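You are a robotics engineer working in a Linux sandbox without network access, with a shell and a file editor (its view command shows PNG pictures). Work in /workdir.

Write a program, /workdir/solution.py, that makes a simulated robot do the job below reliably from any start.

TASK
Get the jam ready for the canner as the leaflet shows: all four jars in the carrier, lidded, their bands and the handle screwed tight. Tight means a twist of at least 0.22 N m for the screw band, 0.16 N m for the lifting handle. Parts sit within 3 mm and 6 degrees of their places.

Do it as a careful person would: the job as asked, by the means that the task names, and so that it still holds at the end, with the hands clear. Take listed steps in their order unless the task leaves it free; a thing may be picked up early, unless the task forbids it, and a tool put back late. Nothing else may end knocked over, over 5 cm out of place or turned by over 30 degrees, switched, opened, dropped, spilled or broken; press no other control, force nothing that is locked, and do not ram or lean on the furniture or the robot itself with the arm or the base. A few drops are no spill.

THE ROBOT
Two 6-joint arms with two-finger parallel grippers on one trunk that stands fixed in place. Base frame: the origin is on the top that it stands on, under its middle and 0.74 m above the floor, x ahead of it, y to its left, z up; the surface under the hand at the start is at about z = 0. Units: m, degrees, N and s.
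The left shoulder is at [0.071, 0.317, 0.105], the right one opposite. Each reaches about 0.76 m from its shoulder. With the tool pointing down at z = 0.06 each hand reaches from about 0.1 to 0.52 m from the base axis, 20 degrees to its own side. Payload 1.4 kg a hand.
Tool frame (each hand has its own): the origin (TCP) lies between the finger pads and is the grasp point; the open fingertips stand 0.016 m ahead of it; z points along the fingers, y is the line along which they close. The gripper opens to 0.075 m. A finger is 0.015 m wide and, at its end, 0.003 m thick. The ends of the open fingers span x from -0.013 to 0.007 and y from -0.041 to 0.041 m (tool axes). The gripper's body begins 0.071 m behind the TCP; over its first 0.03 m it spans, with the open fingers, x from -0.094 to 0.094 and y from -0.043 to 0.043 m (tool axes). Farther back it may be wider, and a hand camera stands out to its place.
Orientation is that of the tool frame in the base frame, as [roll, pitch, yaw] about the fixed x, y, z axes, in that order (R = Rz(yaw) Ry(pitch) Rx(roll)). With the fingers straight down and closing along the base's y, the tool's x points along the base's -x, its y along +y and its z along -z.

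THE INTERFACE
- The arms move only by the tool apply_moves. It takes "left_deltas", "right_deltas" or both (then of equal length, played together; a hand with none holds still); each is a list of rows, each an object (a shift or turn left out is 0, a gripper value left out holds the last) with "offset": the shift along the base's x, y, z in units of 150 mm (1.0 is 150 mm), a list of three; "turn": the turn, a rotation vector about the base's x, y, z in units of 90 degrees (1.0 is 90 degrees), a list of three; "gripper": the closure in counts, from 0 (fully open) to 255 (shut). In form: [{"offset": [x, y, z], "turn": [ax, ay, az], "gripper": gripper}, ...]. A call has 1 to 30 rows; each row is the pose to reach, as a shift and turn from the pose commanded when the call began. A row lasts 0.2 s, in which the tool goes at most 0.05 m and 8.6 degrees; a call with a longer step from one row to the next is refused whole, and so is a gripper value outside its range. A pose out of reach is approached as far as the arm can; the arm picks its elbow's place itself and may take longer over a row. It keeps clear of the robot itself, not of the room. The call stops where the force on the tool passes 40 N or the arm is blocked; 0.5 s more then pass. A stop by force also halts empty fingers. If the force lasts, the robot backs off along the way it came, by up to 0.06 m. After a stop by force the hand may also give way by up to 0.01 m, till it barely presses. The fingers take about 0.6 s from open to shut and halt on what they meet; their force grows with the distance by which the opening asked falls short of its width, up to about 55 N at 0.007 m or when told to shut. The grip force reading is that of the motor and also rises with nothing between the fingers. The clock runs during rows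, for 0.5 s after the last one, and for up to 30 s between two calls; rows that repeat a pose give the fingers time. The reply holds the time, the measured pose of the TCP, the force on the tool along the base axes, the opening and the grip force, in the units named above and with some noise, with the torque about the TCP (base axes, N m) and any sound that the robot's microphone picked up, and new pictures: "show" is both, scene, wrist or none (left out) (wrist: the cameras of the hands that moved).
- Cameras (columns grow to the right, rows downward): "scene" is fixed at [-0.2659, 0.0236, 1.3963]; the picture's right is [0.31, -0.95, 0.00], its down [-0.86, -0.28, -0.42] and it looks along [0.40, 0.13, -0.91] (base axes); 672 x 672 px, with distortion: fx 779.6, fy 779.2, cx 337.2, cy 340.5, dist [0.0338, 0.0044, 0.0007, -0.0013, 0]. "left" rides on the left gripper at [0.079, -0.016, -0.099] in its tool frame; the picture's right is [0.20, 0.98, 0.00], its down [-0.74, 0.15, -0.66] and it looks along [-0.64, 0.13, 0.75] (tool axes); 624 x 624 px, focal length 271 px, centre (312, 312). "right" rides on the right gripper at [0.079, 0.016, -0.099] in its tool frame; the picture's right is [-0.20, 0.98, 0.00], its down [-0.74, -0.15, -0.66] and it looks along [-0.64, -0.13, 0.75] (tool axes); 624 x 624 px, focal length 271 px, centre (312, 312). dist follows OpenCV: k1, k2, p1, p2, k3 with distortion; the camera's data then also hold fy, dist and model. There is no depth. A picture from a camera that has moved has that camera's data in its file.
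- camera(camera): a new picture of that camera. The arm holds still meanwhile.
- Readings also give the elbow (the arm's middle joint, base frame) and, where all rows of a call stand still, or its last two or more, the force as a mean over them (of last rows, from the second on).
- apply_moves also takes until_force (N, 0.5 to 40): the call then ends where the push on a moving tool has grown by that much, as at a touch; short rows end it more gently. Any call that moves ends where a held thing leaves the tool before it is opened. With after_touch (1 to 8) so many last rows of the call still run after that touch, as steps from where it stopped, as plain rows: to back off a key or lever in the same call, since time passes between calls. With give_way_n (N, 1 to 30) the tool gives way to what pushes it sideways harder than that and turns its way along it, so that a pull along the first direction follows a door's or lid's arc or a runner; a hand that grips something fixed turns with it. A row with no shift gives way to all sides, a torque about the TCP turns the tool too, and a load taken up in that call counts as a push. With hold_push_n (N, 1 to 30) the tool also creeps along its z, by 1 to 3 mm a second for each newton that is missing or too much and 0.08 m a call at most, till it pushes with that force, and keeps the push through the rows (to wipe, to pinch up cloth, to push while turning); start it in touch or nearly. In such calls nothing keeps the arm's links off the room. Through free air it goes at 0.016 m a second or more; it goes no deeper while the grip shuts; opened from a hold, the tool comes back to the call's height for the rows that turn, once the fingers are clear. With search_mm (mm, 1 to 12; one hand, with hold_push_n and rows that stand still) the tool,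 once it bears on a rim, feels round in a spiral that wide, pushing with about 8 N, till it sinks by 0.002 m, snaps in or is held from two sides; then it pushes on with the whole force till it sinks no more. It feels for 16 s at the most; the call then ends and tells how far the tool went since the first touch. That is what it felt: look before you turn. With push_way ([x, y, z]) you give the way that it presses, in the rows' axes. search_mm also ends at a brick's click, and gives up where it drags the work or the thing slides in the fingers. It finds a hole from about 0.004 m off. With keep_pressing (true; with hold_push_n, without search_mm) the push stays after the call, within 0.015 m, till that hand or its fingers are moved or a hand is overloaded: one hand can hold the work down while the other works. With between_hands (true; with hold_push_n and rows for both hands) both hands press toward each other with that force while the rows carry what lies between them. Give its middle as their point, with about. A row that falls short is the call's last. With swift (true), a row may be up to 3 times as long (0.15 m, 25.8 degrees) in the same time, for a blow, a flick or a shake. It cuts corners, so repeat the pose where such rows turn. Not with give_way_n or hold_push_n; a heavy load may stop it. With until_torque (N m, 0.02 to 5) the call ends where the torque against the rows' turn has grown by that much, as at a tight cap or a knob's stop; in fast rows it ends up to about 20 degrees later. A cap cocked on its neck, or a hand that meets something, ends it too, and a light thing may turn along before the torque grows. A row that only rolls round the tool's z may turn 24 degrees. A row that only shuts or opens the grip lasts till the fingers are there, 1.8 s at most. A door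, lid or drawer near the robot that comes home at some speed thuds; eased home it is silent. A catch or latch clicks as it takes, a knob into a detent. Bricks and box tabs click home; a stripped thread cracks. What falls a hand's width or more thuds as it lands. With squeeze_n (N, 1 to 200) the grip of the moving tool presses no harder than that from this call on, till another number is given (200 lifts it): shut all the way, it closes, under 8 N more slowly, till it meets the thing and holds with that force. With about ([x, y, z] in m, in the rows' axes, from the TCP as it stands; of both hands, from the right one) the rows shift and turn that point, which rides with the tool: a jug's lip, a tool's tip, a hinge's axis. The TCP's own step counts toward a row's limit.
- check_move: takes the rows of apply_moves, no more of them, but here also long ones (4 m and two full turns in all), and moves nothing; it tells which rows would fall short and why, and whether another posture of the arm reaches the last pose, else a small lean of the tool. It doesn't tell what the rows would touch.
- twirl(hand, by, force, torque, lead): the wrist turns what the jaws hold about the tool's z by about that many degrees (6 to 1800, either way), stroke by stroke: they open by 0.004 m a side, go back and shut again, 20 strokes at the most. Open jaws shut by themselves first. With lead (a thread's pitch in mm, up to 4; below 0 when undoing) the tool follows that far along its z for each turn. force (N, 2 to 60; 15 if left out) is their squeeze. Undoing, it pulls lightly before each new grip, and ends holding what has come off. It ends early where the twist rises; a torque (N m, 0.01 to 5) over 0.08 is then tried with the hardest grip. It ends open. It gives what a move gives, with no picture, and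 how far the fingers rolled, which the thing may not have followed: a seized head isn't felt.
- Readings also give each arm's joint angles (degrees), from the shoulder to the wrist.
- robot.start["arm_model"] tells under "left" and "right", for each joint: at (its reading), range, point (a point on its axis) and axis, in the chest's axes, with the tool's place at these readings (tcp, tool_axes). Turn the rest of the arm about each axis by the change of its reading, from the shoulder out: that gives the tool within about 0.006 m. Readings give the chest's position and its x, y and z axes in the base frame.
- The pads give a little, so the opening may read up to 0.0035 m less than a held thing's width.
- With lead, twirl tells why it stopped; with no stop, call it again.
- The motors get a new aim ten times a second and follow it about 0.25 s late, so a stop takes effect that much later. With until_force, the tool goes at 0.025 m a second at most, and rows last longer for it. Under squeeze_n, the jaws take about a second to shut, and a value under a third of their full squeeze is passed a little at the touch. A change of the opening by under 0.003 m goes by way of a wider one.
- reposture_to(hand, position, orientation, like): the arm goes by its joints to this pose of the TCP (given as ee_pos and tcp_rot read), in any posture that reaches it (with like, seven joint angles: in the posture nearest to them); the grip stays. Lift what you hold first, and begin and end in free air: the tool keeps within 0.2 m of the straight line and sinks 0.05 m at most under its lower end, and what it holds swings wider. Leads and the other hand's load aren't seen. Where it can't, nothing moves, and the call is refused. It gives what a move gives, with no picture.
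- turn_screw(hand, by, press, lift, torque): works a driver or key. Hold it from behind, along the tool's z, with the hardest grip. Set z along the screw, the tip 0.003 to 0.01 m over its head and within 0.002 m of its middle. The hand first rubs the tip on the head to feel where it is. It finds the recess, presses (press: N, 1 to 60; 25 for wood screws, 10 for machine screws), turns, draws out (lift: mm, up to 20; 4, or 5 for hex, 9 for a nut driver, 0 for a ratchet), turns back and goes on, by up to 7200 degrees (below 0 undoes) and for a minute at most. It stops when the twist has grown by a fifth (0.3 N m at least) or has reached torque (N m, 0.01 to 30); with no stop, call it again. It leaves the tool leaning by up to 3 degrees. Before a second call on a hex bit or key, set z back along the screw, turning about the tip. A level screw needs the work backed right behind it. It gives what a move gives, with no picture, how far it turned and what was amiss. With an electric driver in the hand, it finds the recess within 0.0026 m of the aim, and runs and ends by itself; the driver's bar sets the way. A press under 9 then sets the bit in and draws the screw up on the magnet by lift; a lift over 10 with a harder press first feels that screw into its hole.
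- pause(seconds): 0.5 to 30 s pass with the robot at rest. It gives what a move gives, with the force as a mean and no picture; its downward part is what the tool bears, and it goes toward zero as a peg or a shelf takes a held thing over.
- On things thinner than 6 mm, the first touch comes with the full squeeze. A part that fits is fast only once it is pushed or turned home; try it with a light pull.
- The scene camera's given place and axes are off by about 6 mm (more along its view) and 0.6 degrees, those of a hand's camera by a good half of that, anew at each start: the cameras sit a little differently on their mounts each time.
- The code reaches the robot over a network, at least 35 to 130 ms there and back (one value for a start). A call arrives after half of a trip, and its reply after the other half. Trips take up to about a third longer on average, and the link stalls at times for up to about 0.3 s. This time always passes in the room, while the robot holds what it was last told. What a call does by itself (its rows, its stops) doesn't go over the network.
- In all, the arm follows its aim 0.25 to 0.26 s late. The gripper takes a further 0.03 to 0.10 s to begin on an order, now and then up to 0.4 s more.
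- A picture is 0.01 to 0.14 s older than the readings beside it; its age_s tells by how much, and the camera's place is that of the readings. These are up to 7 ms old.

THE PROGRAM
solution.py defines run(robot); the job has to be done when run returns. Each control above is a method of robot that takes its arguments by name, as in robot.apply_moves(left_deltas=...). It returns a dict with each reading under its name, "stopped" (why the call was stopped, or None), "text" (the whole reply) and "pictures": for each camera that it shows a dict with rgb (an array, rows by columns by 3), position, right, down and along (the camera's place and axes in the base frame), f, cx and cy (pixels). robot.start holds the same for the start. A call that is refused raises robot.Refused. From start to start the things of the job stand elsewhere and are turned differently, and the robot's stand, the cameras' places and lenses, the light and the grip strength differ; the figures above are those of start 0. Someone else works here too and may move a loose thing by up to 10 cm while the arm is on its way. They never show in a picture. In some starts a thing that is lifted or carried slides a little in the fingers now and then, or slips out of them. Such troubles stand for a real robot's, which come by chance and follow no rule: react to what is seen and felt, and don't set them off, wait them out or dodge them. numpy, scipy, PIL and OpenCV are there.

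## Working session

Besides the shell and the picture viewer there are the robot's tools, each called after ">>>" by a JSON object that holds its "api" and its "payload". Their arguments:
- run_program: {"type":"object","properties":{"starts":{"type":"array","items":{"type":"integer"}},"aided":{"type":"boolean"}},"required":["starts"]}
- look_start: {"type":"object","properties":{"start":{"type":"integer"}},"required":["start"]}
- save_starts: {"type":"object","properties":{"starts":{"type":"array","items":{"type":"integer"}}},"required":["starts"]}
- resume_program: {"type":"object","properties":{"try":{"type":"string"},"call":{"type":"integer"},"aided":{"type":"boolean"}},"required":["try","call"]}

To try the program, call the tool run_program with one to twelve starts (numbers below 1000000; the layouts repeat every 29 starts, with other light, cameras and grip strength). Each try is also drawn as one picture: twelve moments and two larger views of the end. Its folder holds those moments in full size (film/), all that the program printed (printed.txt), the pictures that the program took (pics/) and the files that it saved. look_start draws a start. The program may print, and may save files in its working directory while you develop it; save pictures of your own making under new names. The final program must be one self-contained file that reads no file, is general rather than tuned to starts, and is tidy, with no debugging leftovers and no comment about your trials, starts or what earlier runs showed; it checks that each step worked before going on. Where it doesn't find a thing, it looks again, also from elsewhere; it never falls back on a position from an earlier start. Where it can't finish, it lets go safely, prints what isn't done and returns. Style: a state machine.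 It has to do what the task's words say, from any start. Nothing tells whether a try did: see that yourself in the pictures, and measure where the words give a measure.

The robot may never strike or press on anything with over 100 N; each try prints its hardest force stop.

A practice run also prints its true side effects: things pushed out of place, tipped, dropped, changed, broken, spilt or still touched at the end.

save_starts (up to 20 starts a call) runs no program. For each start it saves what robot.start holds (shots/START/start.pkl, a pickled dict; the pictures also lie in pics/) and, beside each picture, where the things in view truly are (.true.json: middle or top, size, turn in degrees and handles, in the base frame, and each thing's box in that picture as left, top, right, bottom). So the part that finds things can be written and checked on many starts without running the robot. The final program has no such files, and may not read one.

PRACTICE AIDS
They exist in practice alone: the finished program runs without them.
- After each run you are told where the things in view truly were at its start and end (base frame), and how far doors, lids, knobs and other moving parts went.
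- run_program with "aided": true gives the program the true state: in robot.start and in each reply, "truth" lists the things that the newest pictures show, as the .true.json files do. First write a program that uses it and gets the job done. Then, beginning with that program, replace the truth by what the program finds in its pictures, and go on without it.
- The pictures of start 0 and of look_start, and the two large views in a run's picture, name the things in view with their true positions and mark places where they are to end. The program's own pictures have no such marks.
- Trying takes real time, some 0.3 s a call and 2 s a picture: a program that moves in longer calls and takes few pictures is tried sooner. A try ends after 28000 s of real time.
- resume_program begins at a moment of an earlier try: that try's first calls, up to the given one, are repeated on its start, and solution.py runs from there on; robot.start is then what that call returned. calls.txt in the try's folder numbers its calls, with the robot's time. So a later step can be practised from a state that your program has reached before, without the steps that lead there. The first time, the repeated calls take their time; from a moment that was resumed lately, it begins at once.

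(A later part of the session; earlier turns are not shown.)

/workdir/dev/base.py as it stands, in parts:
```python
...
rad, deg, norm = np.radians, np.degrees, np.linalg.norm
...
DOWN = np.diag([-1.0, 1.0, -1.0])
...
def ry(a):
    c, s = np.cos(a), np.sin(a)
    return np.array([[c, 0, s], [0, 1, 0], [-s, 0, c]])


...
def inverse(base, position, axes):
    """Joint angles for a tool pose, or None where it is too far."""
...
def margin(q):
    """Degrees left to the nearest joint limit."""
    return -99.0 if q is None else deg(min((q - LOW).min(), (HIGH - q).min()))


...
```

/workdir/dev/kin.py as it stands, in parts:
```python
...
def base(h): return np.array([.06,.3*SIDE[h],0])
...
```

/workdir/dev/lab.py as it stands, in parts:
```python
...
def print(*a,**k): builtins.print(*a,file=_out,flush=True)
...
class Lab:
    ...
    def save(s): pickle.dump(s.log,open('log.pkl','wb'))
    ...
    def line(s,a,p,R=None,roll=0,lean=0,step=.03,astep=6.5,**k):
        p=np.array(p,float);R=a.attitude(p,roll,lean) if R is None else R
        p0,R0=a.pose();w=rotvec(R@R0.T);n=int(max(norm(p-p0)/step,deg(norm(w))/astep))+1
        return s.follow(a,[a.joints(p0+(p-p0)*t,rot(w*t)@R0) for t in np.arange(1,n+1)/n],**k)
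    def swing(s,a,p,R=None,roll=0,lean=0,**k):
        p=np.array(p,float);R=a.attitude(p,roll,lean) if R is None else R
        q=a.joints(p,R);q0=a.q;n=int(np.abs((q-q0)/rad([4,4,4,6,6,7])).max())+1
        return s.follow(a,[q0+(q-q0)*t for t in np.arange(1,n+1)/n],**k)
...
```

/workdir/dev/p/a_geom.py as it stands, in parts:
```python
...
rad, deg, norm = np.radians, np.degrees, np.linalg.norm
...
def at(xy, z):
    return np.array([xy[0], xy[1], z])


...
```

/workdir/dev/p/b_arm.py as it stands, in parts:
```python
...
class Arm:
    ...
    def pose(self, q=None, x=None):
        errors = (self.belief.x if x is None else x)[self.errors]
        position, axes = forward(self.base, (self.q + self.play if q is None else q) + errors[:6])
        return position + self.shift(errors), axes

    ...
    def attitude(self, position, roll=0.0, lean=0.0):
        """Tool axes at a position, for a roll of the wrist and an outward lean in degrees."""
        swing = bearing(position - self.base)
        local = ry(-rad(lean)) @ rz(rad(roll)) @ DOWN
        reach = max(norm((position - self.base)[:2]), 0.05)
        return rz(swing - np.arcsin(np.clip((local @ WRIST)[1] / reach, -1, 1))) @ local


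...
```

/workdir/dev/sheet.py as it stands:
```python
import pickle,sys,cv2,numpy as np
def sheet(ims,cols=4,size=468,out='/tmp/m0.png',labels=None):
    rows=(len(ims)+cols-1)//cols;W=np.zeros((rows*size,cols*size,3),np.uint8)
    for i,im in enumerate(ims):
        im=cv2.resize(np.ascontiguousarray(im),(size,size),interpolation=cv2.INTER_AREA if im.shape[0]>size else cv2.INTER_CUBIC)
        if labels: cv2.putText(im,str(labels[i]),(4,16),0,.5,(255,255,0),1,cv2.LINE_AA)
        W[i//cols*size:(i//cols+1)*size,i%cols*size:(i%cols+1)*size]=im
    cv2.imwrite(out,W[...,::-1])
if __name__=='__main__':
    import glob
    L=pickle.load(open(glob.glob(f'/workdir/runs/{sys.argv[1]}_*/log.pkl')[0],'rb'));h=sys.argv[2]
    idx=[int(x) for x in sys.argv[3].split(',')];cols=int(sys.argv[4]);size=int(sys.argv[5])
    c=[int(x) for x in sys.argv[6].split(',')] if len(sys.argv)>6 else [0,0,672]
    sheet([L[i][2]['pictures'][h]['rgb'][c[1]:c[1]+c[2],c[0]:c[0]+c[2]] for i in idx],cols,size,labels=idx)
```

View /tmp/m0.png

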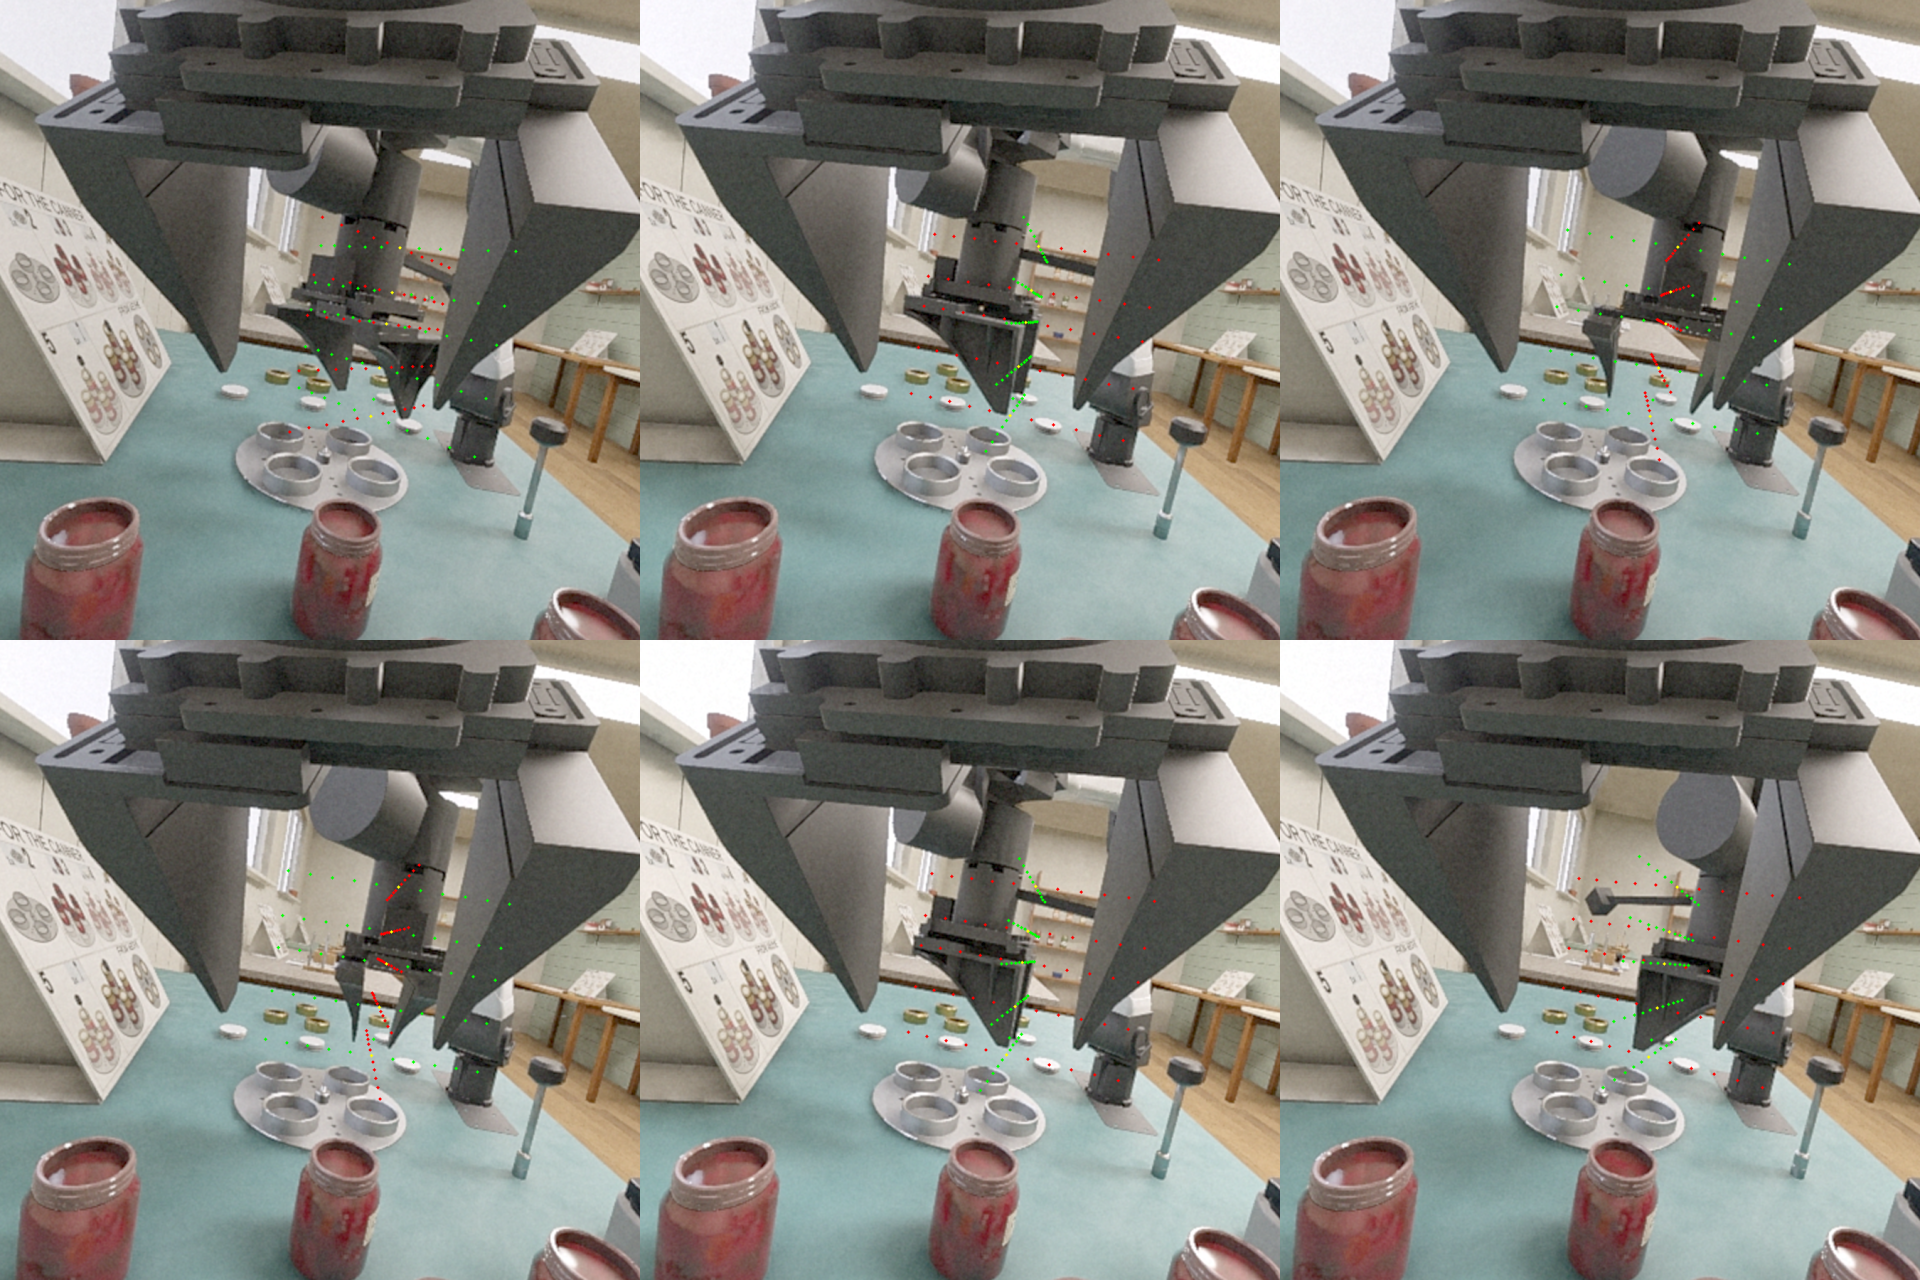

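```bash
cd /workdir/dev
cat > a13.py <<'E'
from base import *
from sheet import sheet
ims=[];lab=[]
for s in range(40):
    for h in('left','right'):
        ims.append(cv2.imread(f'../shots/{s}/pics/000_{h}.png')[:400,112:512,::-1]);lab.append(f'{s}{h[0]}')
sheet(ims,12,160,labels=lab)
B=np.array([.06,.3,0])
for lean in(0,8,15,25,35):
    print(lean,[ (r,max([round(z,2) for z in np.arange(0,.45,.01) if margin(inverse(B,B+[r,0,z],ry(-rad(lean))@DOWN))>3],default=None)) for r in(.1,.15,.2,.25,.3,.35,.4,.45,.5,.55,.6)].__repr__().replace('np.float64',''))
E
python3 a13.py
```

```text
0 [(0.1, (0.13)), (0.15, (0.15)), (0.2, (0.16)), (0.25, (0.16)), (0.3, (0.15)), (0.35, (0.13)), (0.4, (0.1)), (0.45, (0.04)), (0.5, None), (0.55, None), (0.6, None)]
8 [(0.1, (0.14)), (0.15, (0.17)), (0.2, (0.19)), (0.25, (0.19)), (0.3, (0.19)), (0.35, (0.17)), (0.4, (0.15)), (0.45, (0.1)), (0.5, (0.02)), (0.55, None), (0.6, None)]
15 [(0.1, (0.16)), (0.15, (0.19)), (0.2, (0.21)), (0.25, (0.22)), (0.3, (0.22)), (0.35, (0.21)), (0.4, (0.19)), (0.45, (0.15)), (0.5, (0.09)), (0.55, None), (0.6, None)]
25 [(0.1, (0.19)), (0.15, (0.23)), (0.2, (0.25)), (0.25, (0.26)), (0.3, (0.27)), (0.35, (0.26)), (0.4, (0.24)), (0.45, (0.21)), (0.5, (0.17)), (0.55, (0.08)), (0.6, None)]
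35 [(0.1, (0.22)), (0.15, (0.27)), (0.2, (0.3)), (0.25, (0.31)), (0.3, (0.32)), (0.35, (0.31)), (0.4, (0.3)), (0.45, (0.27)), (0.5, (0.23)), (0.55, (0.17)), (0.6, (0.07))]
```

View /tmp/m0.png

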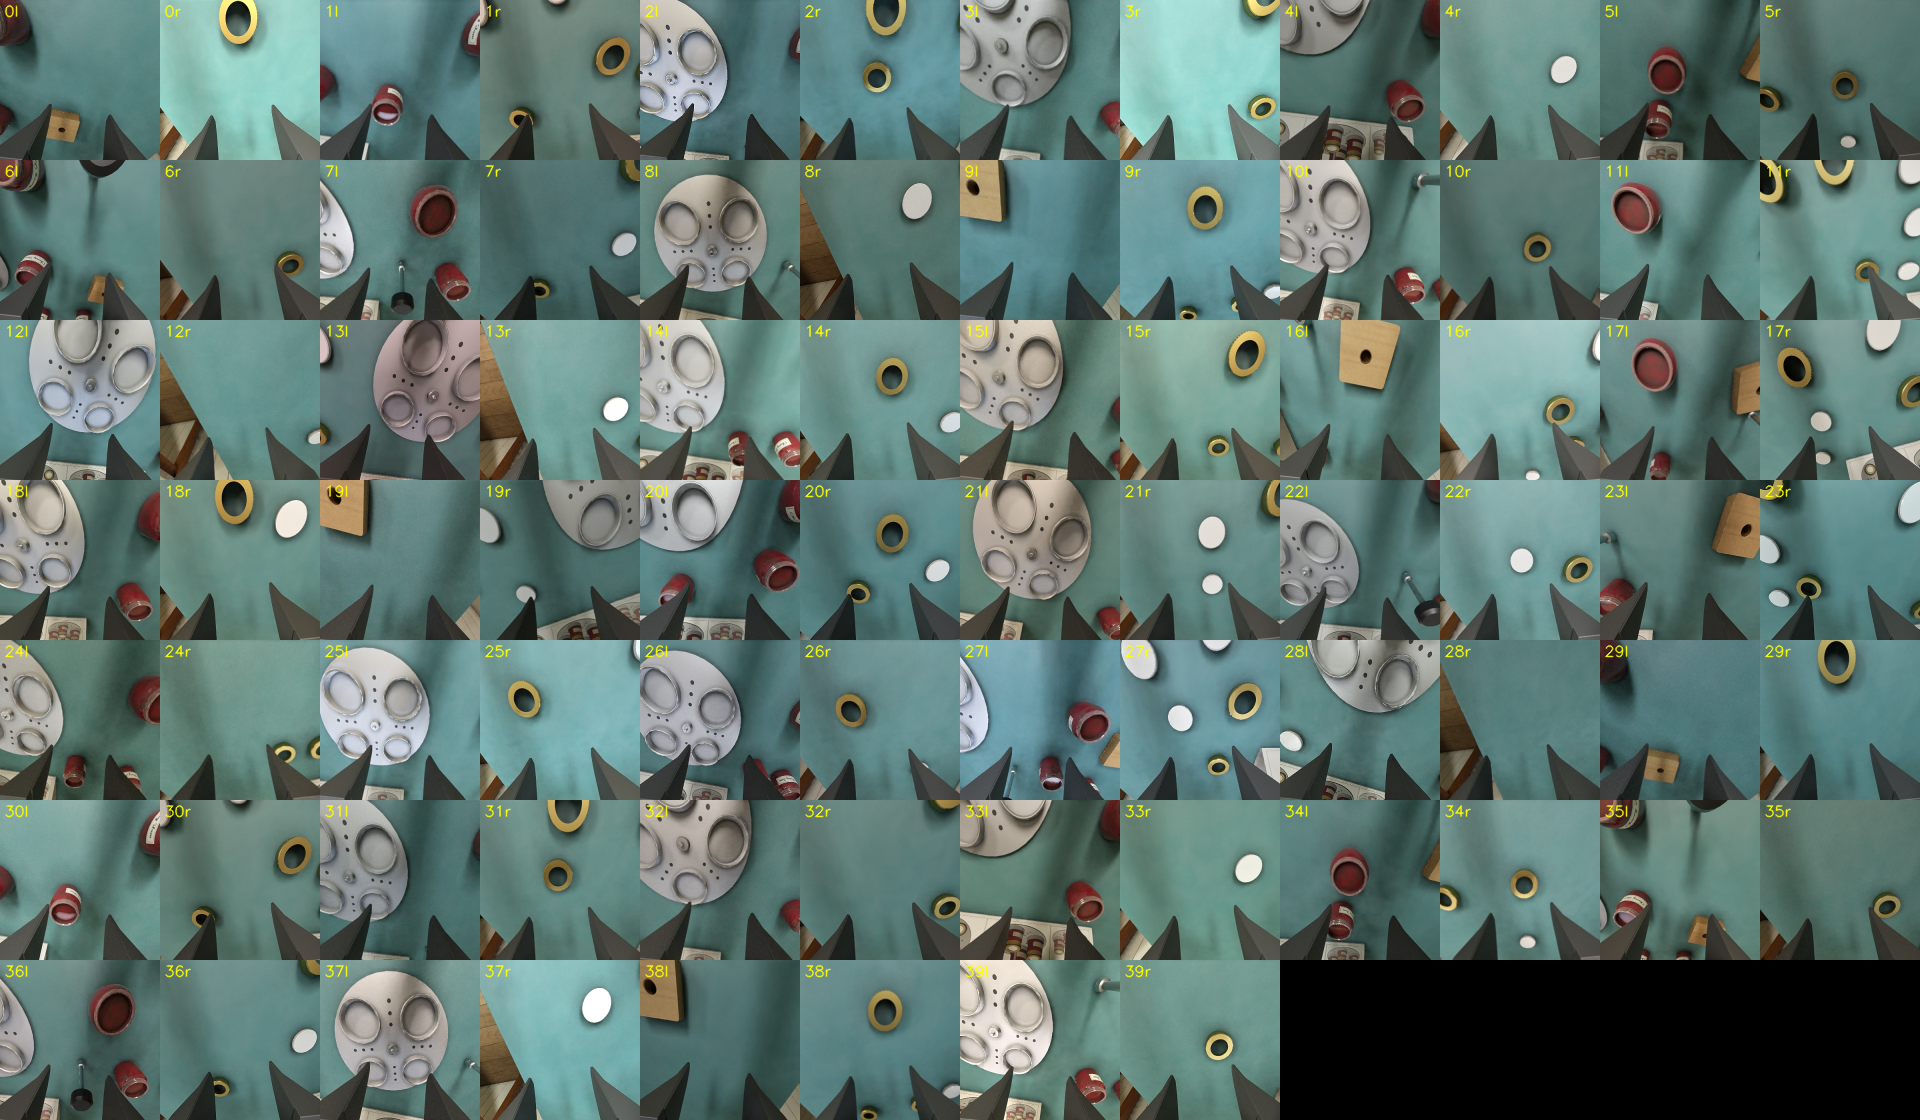

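```bash
cd /workdir/dev && cat > e14.py <<'E'
def run(robot):
    r=Lab(robot)
    def polar(a,rr,b,z): return a.base+[rr*np.cos(rad(b)),rr*np.sin(rad(b))*a.side,z]
    try:
        for a in r.arm.values():
            p=a.pose()[0];r.line(a,at(p,.21),lean=25);r.swing(a,polar(a,.25,65,.24),lean=25)
        for a in r.arm.values():
            for rr,b,z,lean in((.33,50,.255,25),(.2,65,.185,8),(.2,0,.185,8),(.33,0,.255,25),(.33,-50,.255,25),(.2,-65,.185,8)):
                r.swing(a,polar(a,rr,b,z),lean=lean,hold=4,show='wrist')
            C=r.C();u=(C-a.base)/norm(C-a.base)
            for roll,lean in((0,20),(60,20),(-60,20)):
                z=.2;p=C+[0,0,z]
                for _ in range(4):
                    R=a.attitude(p,roll,lean);c=R@a.mount[0];v=R@(a.mount[1]@[0,-.4,1]);p=at(C-c-v*((z+c[2])/-v[2]),z)
                d=norm((p-a.base)[:2]);p=at(a.base+(p-a.base)/d*np.clip(d,.2,.42),z)
                r.swing(a,p,roll=roll,lean=lean,hold=4,show='wrist')
            r.swing(a,polar(a,.25,0,.24),lean=25);r.swing(a,polar(a,.25,65,.24),lean=25)
    finally: r.save()
E
cat p/a_geom.py p/b_arm.py lab.py e14.py > ../solution.py
```

```text
(no output)
```

>>> {"api": "run_program", "payload": {"starts": [0,3,4,5,8,13,16,17,21,38], "aided": true}}

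```text
start 0: the program ran to its end; ended at 96 s after 26 calls; force stops 0; side effects: none; picture: runs/017_start0/film.png
truly, at the start (base frame, m): jar carrier middle [0.398, 0.18, 0.013], turned 118.0 degrees; jam jar middle [0.167, 0.367, 0.035], turned -18.0 degrees; jar lid middle [0.543, -0.195, 0.008], turned 119.0 degrees; jam jar middle [0.156, 0.493, 0.035], turned -76.0 degrees; jar lid middle [0.178, -0.282, 0.008], turned -1.0 degrees; jam jar middle [0.329, 0.447, 0.035], turned -39.0 degrees; jar lid middle [0.155, 0.22, 0.008], turned 96.0 degrees; jam jar middle [0.451, 0.488, 0.035], turned 93.0 degrees; jar lid middle [0.194, 0.146, 0.008], turned -97.0 degrees; screw band middle [0.527, -0.013, 0.011], turned -105.0 degrees; screw band middle [0.239, -0.125, 0.011], turned 137.0 degrees; screw band middle [0.175, -0.025, 0.011], turned 152.0 degrees; screw band middle [0.307, -0.286, 0.011], turned 69.0 degrees; lifting handle middle [0.244, 0.437, 0.062], turned 107.0 degrees; handle holder middle [0.323, 0.59, 0.014], turned -90.0 degrees
truly, at the end (base frame, m): jar carrier middle [0.398, 0.18, 0.013], turned 118.0 degrees; jam jar middle [0.167, 0.367, 0.035], turned -18.0 degrees; jar lid middle [0.543, -0.195, 0.008], turned 119.0 degrees; jam jar middle [0.156, 0.493, 0.035], turned -76.0 degrees; jar lid middle [0.178, -0.282, 0.008], turned -1.0 degrees; jam jar middle [0.329, 0.447, 0.035], turned -39.0 degrees; jar lid middle [0.155, 0.22, 0.008], turned 96.0 degrees; jam jar middle [0.451, 0.488, 0.035], turned 93.0 degrees; jar lid middle [0.194, 0.146, 0.008], turned -97.0 degrees; screw band middle [0.527, -0.013, 0.011], turned -105.0 degrees; screw band middle [0.239, -0.125, 0.011], turned 137.0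 degrees; screw band middle [0.175, -0.025, 0.011], turned 152.0 degrees; screw band middle [0.307, -0.286, 0.011], turned 69.0 degrees; lifting handle middle [0.244, 0.437, 0.062], turned 107.0 degrees; handle holder middle [0.323, 0.59, 0.014], turned -90.0 degrees

start 3: the program ran to its end; ended at 97 s after 26 calls; force stops 0; side effects: none; picture: runs/017_start3/film.png
truly, at the start (base frame, m): jar carrier middle [0.343, 0.228, 0.013], turned -124.0 degrees; jam jar middle [0.423, 0.47, 0.035], turned 161.0 degrees; jar lid middle [0.12, -0.125, 0.008], turned 52.0 degrees; jam jar middle [0.226, 0.584, 0.035], turned 34.0 degrees; jar lid middle [0.113, 0.076, 0.008], turned -53.0 degrees; jam jar middle [0.268, 0.422, 0.035], turned 94.0 degrees; jar lid middle [0.361, 0.042, 0.008], turned -176.0 degrees; jam jar middle [0.322, 0.503, 0.035], turned 112.0 degrees; jar lid middle [0.236, -0.052, 0.008], turned 55.0 degrees; screw band middle [0.294, -0.177, 0.011], turned -55.0 degrees; screw band middle [0.473, -0.165, 0.011], turned -180.0 degrees; screw band middle [0.439, -0.043, 0.011], turned -92.0 degrees; screw band middle [0.19, -0.343, 0.011], turned -152.0 degrees; lifting handle middle [0.119, 0.4, 0.062], turned -31.0 degrees; handle holder middle [0.323, 0.59, 0.014], turned -90.0 degrees; leaflet middle [0.683, 0.121, 0.133], turned -93.0 degrees
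truly, at the end (base frame, m): jar carrier middle [0.343, 0.228, 0.013], turned -124.0 degrees; jam jar middle [0.423, 0.47, 0.035], turned 161.0 degrees; jar lid middle [0.12, -0.125, 0.008], turned 52.0 degrees; jar lid middle [0.113, 0.076, 0.008], turned -53.0 degrees; jam jar middle [0.268, 0.422, 0.035], turned 94.0 degrees; jar lid middle [0.361, 0.042, 0.008], turned -176.0 degrees; jam jar middle [0.322, 0.503, 0.035], turned 112.0 degrees; jar lid middle [0.236, -0.052, 0.008], turned 55.0 degrees; screw band middle [0.294, -0.177, 0.011], turned -55.0 degrees; screw band middle [0.473, -0.165, 0.011], turned -180.0 degrees; screw band middle [0.439, -0.043, 0.011], turned -92.0 degrees; screw band middle [0.19, -0.343, 0.011], turned -152.0 degrees; handle holder middle [0.323, 0.59, 0.014], turned -90.0 degrees

start 4: the program ran to its end; ended at 96 s after 26 calls; force stops 0; side effects: none; picture: runs/017_start4/film.png
truly, at the start (base frame, m): jar carrier middle [0.267, 0.173, 0.013], turned -56.0 degrees; jam jar middle [0.271, 0.372, 0.035], turned -65.0 degrees; jar lid middle [0.385, -0.209, 0.008], turned 162.0 degrees; jam jar middle [0.177, 0.437, 0.035], turned 17.0 degrees; jar lid middle [0.436, -0.027, 0.008], turned -175.0 degrees; jam jar middle [0.106, 0.558, 0.035], turned -65.0 degrees; jar lid middle [0.261, -0.171, 0.008], turned 151.0 degrees; jam jar middle [0.39, 0.371, 0.035], turned 170.0 degrees; jar lid middle [0.058, 0.096, 0.008], turned -15.0 degrees; screw band middle [0.353, -0.081, 0.011], turned -72.0 degrees; screw band middle [0.021, -0.152, 0.011], turned -96.0 degrees; screw band middle [0.164, -0.315, 0.011], turned -117.0 degrees; screw band middle [0.221, -0.032, 0.011], turned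 126.0 degrees; lifting handle middle [0.401, 0.584, 0.062], turned -158.0 degrees; leaflet middle [0.584, 0.252, 0.133], turned -84.0 degrees; handle holder middle [0.223, 0.59, 0.014], turned -90.0 degrees
truly, at the end (base frame, m): jar carrier middle [0.267, 0.173, 0.013], turned -56.0 degrees; jam jar middle [0.271, 0.372, 0.035], turned -65.0 degrees; jar lid middle [0.385, -0.209, 0.008], turned 162.0 degrees; jam jar middle [0.177, 0.437, 0.035], turned 17.0 degrees; jar lid middle [0.436, -0.027, 0.008], turned -175.0 degrees; jam jar middle [0.106, 0.558, 0.035], turned -65.0 degrees; jar lid middle [0.261, -0.171, 0.008], turned 151.0 degrees; jam jar middle [0.39, 0.371, 0.035], turned 170.0 degrees; jar lid middle [0.058, 0.096, 0.008], turned -15.0 degrees; screw band middle [0.353, -0.081, 0.011], turned -72.0 degrees; screw band middle [0.021, -0.152, 0.011], turned -96.0 degrees; screw band middle [0.164, -0.315, 0.011], turned -117.0 degrees; screw band middle [0.221, -0.032, 0.011], turned 126.0 degrees; lifting handle middle [0.401, 0.584, 0.062], turned -158.0 degrees; handle holder middle [0.223, 0.59, 0.014], turned -90.0 degrees

start 5: the program ran to its end; ended at 94 s after 26 calls; force stops 0; side effects: none; picture: runs/017_start5/film.png
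truly, at the start (base frame, m): jar carrier middle [0.413, 0.028, 0.013], turned -88.0 degrees; jam jar middle [0.215, 0.252, 0.035], turned -144.0 degrees; jar lid middle [0.223, 0.021, 0.008], turned -25.0 degrees; jam jar middle [0.197, 0.117, 0.035], turned -80.0 degrees; jar lid middle [0.152, -0.058, 0.008], turned -103.0 degrees; jam jar middle [0.37, 0.275, 0.035], turned 144.0 degrees; jar lid middle [0.562, -0.314, 0.008], turned -141.0 degrees; jam jar middle [0.466, 0.27, 0.035], turned -135.0 degrees; jar lid middle [0.269, -0.119, 0.008], turned 89.0 degrees; screw band middle [0.201, -0.461, 0.011], turned -147.0 degrees; screw band middle [0.245, -0.197, 0.011], turned -35.0 degrees; screw band middle [0.395, -0.29, 0.011], turned -61.0 degrees; screw band middle [0.388, -0.463, 0.011], turned 88.0 degrees; lifting handle middle [0.26, 0.375, 0.062], turned -93.0 degrees; handle holder middle [0.323, 0.44, 0.014], turned -90.0 degrees; leaflet middle [0.68, 0.146, 0.133], turned -87.0 degrees
truly, at the end (base frame, m): jar carrier middle [0.413, 0.028, 0.013], turned -88.0 degrees; jam jar middle [0.215, 0.252, 0.035], turned -144.0 degrees; jar lid middle [0.223, 0.021, 0.008], turned -25.0 degrees; jam jar middle [0.197, 0.117, 0.035], turned -80.0 degrees; jar lid middle [0.152, -0.058, 0.008], turned -103.0 degrees; jam jar middle [0.37, 0.275, 0.035], turned 144.0 degrees; jar lid middle [0.562, -0.314, 0.008], turned -141.0 degrees; jam jar middle [0.466, 0.27, 0.035], turned -135.0 degrees; jar lid middle [0.269, -0.119, 0.008], turned 89.0 degrees; screw band middle [0.201, -0.461, 0.011], turned -147.0 degrees; screw band middle [0.245, -0.197, 0.011], turned -35.0 degrees; screw band middle [0.395, -0.29, 0.011], turned -61.0 degrees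; screw band middle [0.388, -0.463, 0.011], turned 88.0 degrees; lifting handle middle [0.26, 0.375, 0.062], turned -93.0 degrees; handle holder middle [0.323, 0.44, 0.014], turned -90.0 degrees

start 8: the program ran to its end; ended at 96 s after 26 calls; force stops 0; side effects: none; picture: runs/017_start8/film.png
truly, at the start (base frame, m): jar carrier middle [0.396, 0.284, 0.013], turned -167.0 degrees; jam jar middle [0.273, 0.508, 0.035], turned -118.0 degrees; jar lid middle [0.173, 0.145, 0.008], turned -178.0 degrees; jam jar middle [0.218, 0.723, 0.035], turned -34.0 degrees; jar lid middle [0.337, -0.223, 0.008], turned -73.0 degrees; jam jar middle [0.172, 0.509, 0.035], turned -99.0 degrees; jar lid middle [0.154, 0.009, 0.008], turned -47.0 degrees; jam jar middle [0.519, 0.62, 0.035], turned -71.0 degrees; jar lid middle [0.486, 0.094, 0.008], turned 67.0 degrees; screw band middle [0.292, -0.13, 0.011], turned -27.0 degrees; screw band middle [0.45, 0.007, 0.011], turned -116.0 degrees; screw band middle [0.365, -0.001, 0.011], turned 32.0 degrees; screw band middle [0.174, -0.085, 0.011], turned 132.0 degrees; lifting handle middle [0.396, 0.444, 0.062], turned 74.0 degrees; leaflet middle [0.678, 0.28, 0.133], turned -98.0 degrees; handle holder middle [0.323, 0.69, 0.014], turned -90.0 degrees
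truly, at the end (base frame, m): jar carrier middle [0.396, 0.284, 0.013], turned -167.0 degrees; jam jar middle [0.273, 0.508, 0.035], turned -118.0 degrees; jar lid middle [0.173, 0.145, 0.008], turned -178.0 degrees; jam jar middle [0.218, 0.723, 0.035], turned -34.0 degrees; jar lid middle [0.337, -0.223, 0.008], turned -73.0 degrees; jar lid middle [0.154, 0.009, 0.008], turned -47.0 degrees; jam jar middle [0.519, 0.62, 0.035], turned -71.0 degrees; jar lid middle [0.486, 0.094, 0.008], turned 67.0 degrees; screw band middle [0.292, -0.13, 0.011], turned -27.0 degrees; screw band middle [0.45, 0.007, 0.011], turned -116.0 degrees; screw band middle [0.365, -0.001, 0.011], turned 32.0 degrees; screw band middle [0.174, -0.085, 0.011], turned 132.0 degrees; lifting handle middle [0.396, 0.444, 0.062], turned 74.0 degrees; handle holder middle [0.323, 0.69, 0.014], turned -90.0 degrees

start 13: the program ran to its end; ended at 96 s after 26 calls; force stops 0; side effects: none; picture: runs/017_start13/film.png
truly, at the start (base frame, m): jar carrier middle [0.355, 0.342, 0.013], turned -98.0 degrees; jam jar middle [0.09, 0.524, 0.035], turned 121.0 degrees; jar lid middle [0.337, 0.154, 0.008], turned -137.0 degrees; jam jar middle [0.22, 0.64, 0.035], turned -147.0 degrees; jar lid middle [0.408, -0.195, 0.008], turned -143.0 degrees; jam jar middle [0.455, 0.603, 0.035], turned -88.0 degrees; jar lid middle [0.129, 0.229, 0.008], turned -3.0 degrees; jam jar middle [0.359, 0.504, 0.035], turned 1.0 degrees; jar lid middle [0.431, 0.028, 0.008], turned 179.0 degrees; screw band middle [0.334, -0.044, 0.011], turned 63.0 degrees; screw band middle [0.087, 0.074, 0.011], turned 45.0 degrees; screw band middle [0.493, 0.13, 0.011], turned -137.0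 degrees; screw band middle [0.493, -0.105, 0.011], turned -116.0 degrees; lifting handle middle [0.282, 0.533, 0.062], turned 31.0 degrees; leaflet middle [0.71, 0.271, 0.133], turned -86.0 degrees; handle holder middle [0.323, 0.69, 0.014], turned -90.0 degrees
truly, at the end (base frame, m): jar carrier middle [0.355, 0.342, 0.013], turned -98.0 degrees; jam jar middle [0.09, 0.524, 0.035], turned 121.0 degrees; jar lid middle [0.337, 0.154, 0.008], turned -137.0 degrees; jam jar middle [0.22, 0.64, 0.035], turned -147.0 degrees; jar lid middle [0.408, -0.195, 0.008], turned -143.0 degrees; jam jar middle [0.455, 0.603, 0.035], turned -88.0 degrees; jar lid middle [0.129, 0.229, 0.008], turned -3.0 degrees; jam jar middle [0.359, 0.504, 0.035], turned 1.0 degrees; jar lid middle [0.431, 0.028, 0.008], turned 179.0 degrees; screw band middle [0.334, -0.044, 0.011], turned 63.0 degrees; screw band middle [0.087, 0.074, 0.011], turned 45.0 degrees; screw band middle [0.493, 0.13, 0.011], turned -137.0 degrees; screw band middle [0.493, -0.105, 0.011], turned -116.0 degrees; lifting handle middle [0.282, 0.533, 0.062], turned 31.0 degrees; handle holder middle [0.323, 0.69, 0.014], turned -90.0 degrees

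start 16: the program ran to its end; ended at 95 s after 26 calls; force stops 0; side effects: none; picture: runs/017_start16/film.png
truly, at the start (base frame, m): jar carrier middle [0.259, -0.115, 0.013], turned 125.0 degrees; jam jar middle [0.203, 0.101, 0.035], turned 133.0 degrees; jar lid middle [0.169, -0.378, 0.008], turned 176.0 degrees; jam jar middle [0.553, 0.199, 0.035], turned -23.0 degrees; jar lid middle [0.422, -0.626, 0.008], turned -147.0 degrees; jam jar middle [0.363, 0.117, 0.035], turned 68.0 degrees; jar lid middle [0.123, -0.486, 0.008], turned 47.0 degrees; jam jar middle [0.079, 0.092, 0.035], turned -59.0 degrees; jar lid middle [0.412, -0.408, 0.008], turned -135.0 degrees; screw band middle [0.279, -0.319, 0.011], turned 38.0 degrees; screw band middle [0.268, -0.427, 0.011], turned -56.0 degrees; screw band middle [0.211, -0.552, 0.011], turned 18.0 degrees; screw band middle [0.315, -0.514, 0.011], turned 148.0 degrees; lifting handle middle [0.299, 0.206, 0.062], turned 14.0 degrees; handle holder middle [0.323, 0.29, 0.014], turned -90.0 degrees; leaflet middle [0.541, -0.076, 0.133], turned -87.0 degrees
truly, at the end (base frame, m): jar carrier middle [0.259, -0.115, 0.013], turned 125.0 degrees; jam jar middle [0.203, 0.101, 0.035], turned 133.0 degrees; jar lid middle [0.169, -0.378, 0.008], turned 176.0 degrees; jam jar middle [0.553, 0.199, 0.035], turned -23.0 degrees; jar lid middle [0.422, -0.626, 0.008], turned -147.0 degrees; jam jar middle [0.363, 0.117, 0.035], turned 68.0 degrees; jar lid middle [0.123, -0.486, 0.008], turned 47.0 degrees; jam jar middle [0.079, 0.092, 0.035], turned -59.0 degrees; jar lid middle [0.412, -0.408, 0.008], turned -135.0 degrees; screw band middle [0.279, -0.319, 0.011], turned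 38.0 degrees; screw band middle [0.268, -0.427, 0.011], turned -56.0 degrees; screw band middle [0.211, -0.552, 0.011], turned 18.0 degrees; screw band middle [0.315, -0.514, 0.011], turned 148.0 degrees; lifting handle middle [0.299, 0.206, 0.062], turned 14.0 degrees; handle holder middle [0.323, 0.29, 0.014], turned -90.0 degrees

start 17: the program ran to its end; ended at 94 s after 26 calls; force stops 0; side effects: none; picture: runs/017_start17/film.png
truly, at the start (base frame, m): jar carrier middle [0.212, 0.051, 0.013], turned -72.0 degrees; jam jar middle [0.566, 0.27, 0.035], turned 6.0 degrees; jar lid middle [0.524, -0.376, 0.008], turned -60.0 degrees; jam jar middle [0.338, 0.245, 0.035], turned 23.0 degrees; jar lid middle [0.169, -0.26, 0.008], turned 131.0 degrees; jam jar middle [0.442, 0.108, 0.035], turned 28.0 degrees; jar lid middle [0.306, -0.207, 0.008], turned 147.0 degrees; jam jar middle [0.206, 0.431, 0.035], turned -5.0 degrees; jar lid middle [0.416, -0.34, 0.008], turned 166.0 degrees; screw band middle [0.455, -0.047, 0.011], turned -169.0 degrees; screw band middle [0.316, -0.345, 0.011], turned -166.0 degrees; screw band middle [0.403, -0.153, 0.011], turned -155.0 degrees; screw band middle [0.157, -0.456, 0.011], turned -15.0 degrees; lifting handle middle [0.379, 0.427, 0.062], turned -57.0 degrees; handle holder middle [0.337, 0.41, 0.014], turned -64.0 degrees; leaflet middle [0.63, -0.097, 0.133], turned -84.0 degrees
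truly, at the end (base frame, m): jar carrier middle [0.212, 0.051, 0.013], turned -72.0 degrees; jam jar middle [0.566, 0.27, 0.035], turned 6.0 degrees; jar lid middle [0.524, -0.376, 0.008], turned -60.0 degrees; jam jar middle [0.338, 0.245, 0.035], turned 23.0 degrees; jar lid middle [0.169, -0.26, 0.008], turned 131.0 degrees; jam jar middle [0.442, 0.108, 0.035], turned 28.0 degrees; jar lid middle [0.306, -0.207, 0.008], turned 147.0 degrees; jam jar middle [0.206, 0.431, 0.035], turned -5.0 degrees; jar lid middle [0.416, -0.34, 0.008], turned 166.0 degrees; screw band middle [0.455, -0.047, 0.011], turned -169.0 degrees; screw band middle [0.316, -0.345, 0.011], turned -166.0 degrees; screw band middle [0.403, -0.153, 0.011], turned -155.0 degrees; screw band middle [0.157, -0.456, 0.011], turned -15.0 degrees; lifting handle middle [0.379, 0.427, 0.062], turned -57.0 degrees; handle holder middle [0.337, 0.41, 0.014], turned -64.0 degrees

start 21: the program ran to its end; ended at 97 s after 26 calls; force stops 0; side effects: none; picture: runs/017_start21/film.png
truly, at the start (base frame, m): jar carrier middle [0.372, 0.27, 0.013], turned -100.0 degrees; jam jar middle [0.08, 0.531, 0.035], turned -104.0 degrees; jar lid middle [0.44, -0.27, 0.008], turned 154.0 degrees; jam jar middle [0.156, 0.448, 0.035], turned 7.0 degrees; jar lid middle [0.345, -0.264, 0.008], turned -66.0 degrees; jam jar middle [0.466, 0.59, 0.035], turned -16.0 degrees; jar lid middle [0.35, 0.066, 0.008], turned -50.0 degrees; jam jar middle [0.466, 0.496, 0.035], turned -164.0 degrees; jar lid middle [0.454, 0.047, 0.008], turned -178.0 degrees; screw band middle [0.086, 0.164, 0.011], turned -63.0 degrees; screw band middle [0.312, -0.158, 0.011], turned -143.0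 degrees; screw band middle [0.147, -0.051, 0.011], turned -18.0 degrees; screw band middle [0.127, -0.146, 0.011], turned 108.0 degrees; lifting handle middle [0.413, 0.712, 0.062], turned -58.0 degrees; handle holder middle [0.323, 0.59, 0.014], turned -90.0 degrees; leaflet middle [0.677, 0.083, 0.133], turned -87.0 degrees
truly, at the end (base frame, m): jar carrier middle [0.372, 0.27, 0.013], turned -100.0 degrees; jam jar middle [0.08, 0.531, 0.035], turned -104.0 degrees; jar lid middle [0.44, -0.27, 0.008], turned 154.0 degrees; jam jar middle [0.156, 0.448, 0.035], turned 7.0 degrees; jar lid middle [0.345, -0.264, 0.008], turned -66.0 degrees; jam jar middle [0.466, 0.59, 0.035], turned -16.0 degrees; jar lid middle [0.35, 0.066, 0.008], turned -50.0 degrees; jam jar middle [0.466, 0.496, 0.035], turned -164.0 degrees; jar lid middle [0.454, 0.047, 0.008], turned -178.0 degrees; screw band middle [0.086, 0.164, 0.011], turned -63.0 degrees; screw band middle [0.312, -0.158, 0.011], turned -143.0 degrees; screw band middle [0.147, -0.051, 0.011], turned -18.0 degrees; screw band middle [0.127, -0.146, 0.011], turned 108.0 degrees; lifting handle middle [0.413, 0.712, 0.062], turned -58.0 degrees; handle holder middle [0.323, 0.59, 0.014], turned -90.0 degrees

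start 38: the program ran to its end; ended at 94 s after 26 calls; force stops 0; side effects: none; picture: runs/017_start38/film.png
truly, at the start (base frame, m): jar carrier middle [0.228, -0.172, 0.013], turned 94.0 degrees; jam jar middle [0.291, -0.009, 0.035], turned -26.0 degrees; jar lid middle [0.252, -0.414, 0.008], turned -65.0 degrees; jam jar middle [0.29, 0.086, 0.035], turned 37.0 degrees; jar lid middle [0.338, -0.469, 0.008], turned -163.0 degrees; jam jar middle [0.107, 0.117, 0.035], turned 85.0 degrees; jar lid middle [0.462, -0.309, 0.008], turned 85.0 degrees; jam jar middle [0.435, -0.016, 0.035], turned -47.0 degrees; jar lid middle [0.104, -0.423, 0.008], turned -26.0 degrees; screw band middle [0.367, -0.55, 0.011], turned -153.0 degrees; screw band middle [0.129, -0.607, 0.011], turned -30.0 degrees; screw band middle [0.506, -0.402, 0.011], turned -154.0 degrees; screw band middle [0.38, -0.707, 0.011], turned -105.0 degrees; lifting handle middle [0.199, 0.035, 0.062], turned 102.0 degrees; handle holder middle [0.323, 0.19, 0.014], turned -90.0 degrees
truly, at the end (base frame, m): jar carrier middle [0.228, -0.172, 0.013], turned 94.0 degrees; jam jar middle [0.291, -0.009, 0.035], turned -26.0 degrees; jar lid middle [0.252, -0.414, 0.008], turned -65.0 degrees; jam jar middle [0.29, 0.086, 0.035], turned 37.0 degrees; jar lid middle [0.338, -0.469, 0.008], turned -163.0 degrees; jam jar middle [0.107, 0.117, 0.035], turned 85.0 degrees; jar lid middle [0.462, -0.309, 0.008], turned 85.0 degrees; jam jar middle [0.435, -0.016, 0.035], turned -47.0 degrees; jar lid middle [0.104, -0.423, 0.008], turned -26.0 degrees; screw band middle [0.367, -0.55, 0.011], turned -153.0 degrees; screw band middle [0.129, -0.607, 0.011], turned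 -30.0 degrees; screw band middle [0.506, -0.402, 0.011], turned -154.0 degrees; screw band middle [0.38, -0.707, 0.011], turned -105.0 degrees; lifting handle middle [0.199, 0.035, 0.062], turned 102.0 degrees; handle holder middle [0.323, 0.19, 0.014], turned -90.0 degrees
```

```bash
cd /workdir && cat runs/017*/out.txt; du -sh runs; df -h /workdir | tail -1
```

```text
1.1G	runs
/dev/vda        252G  2.7G   79G   4% /
```

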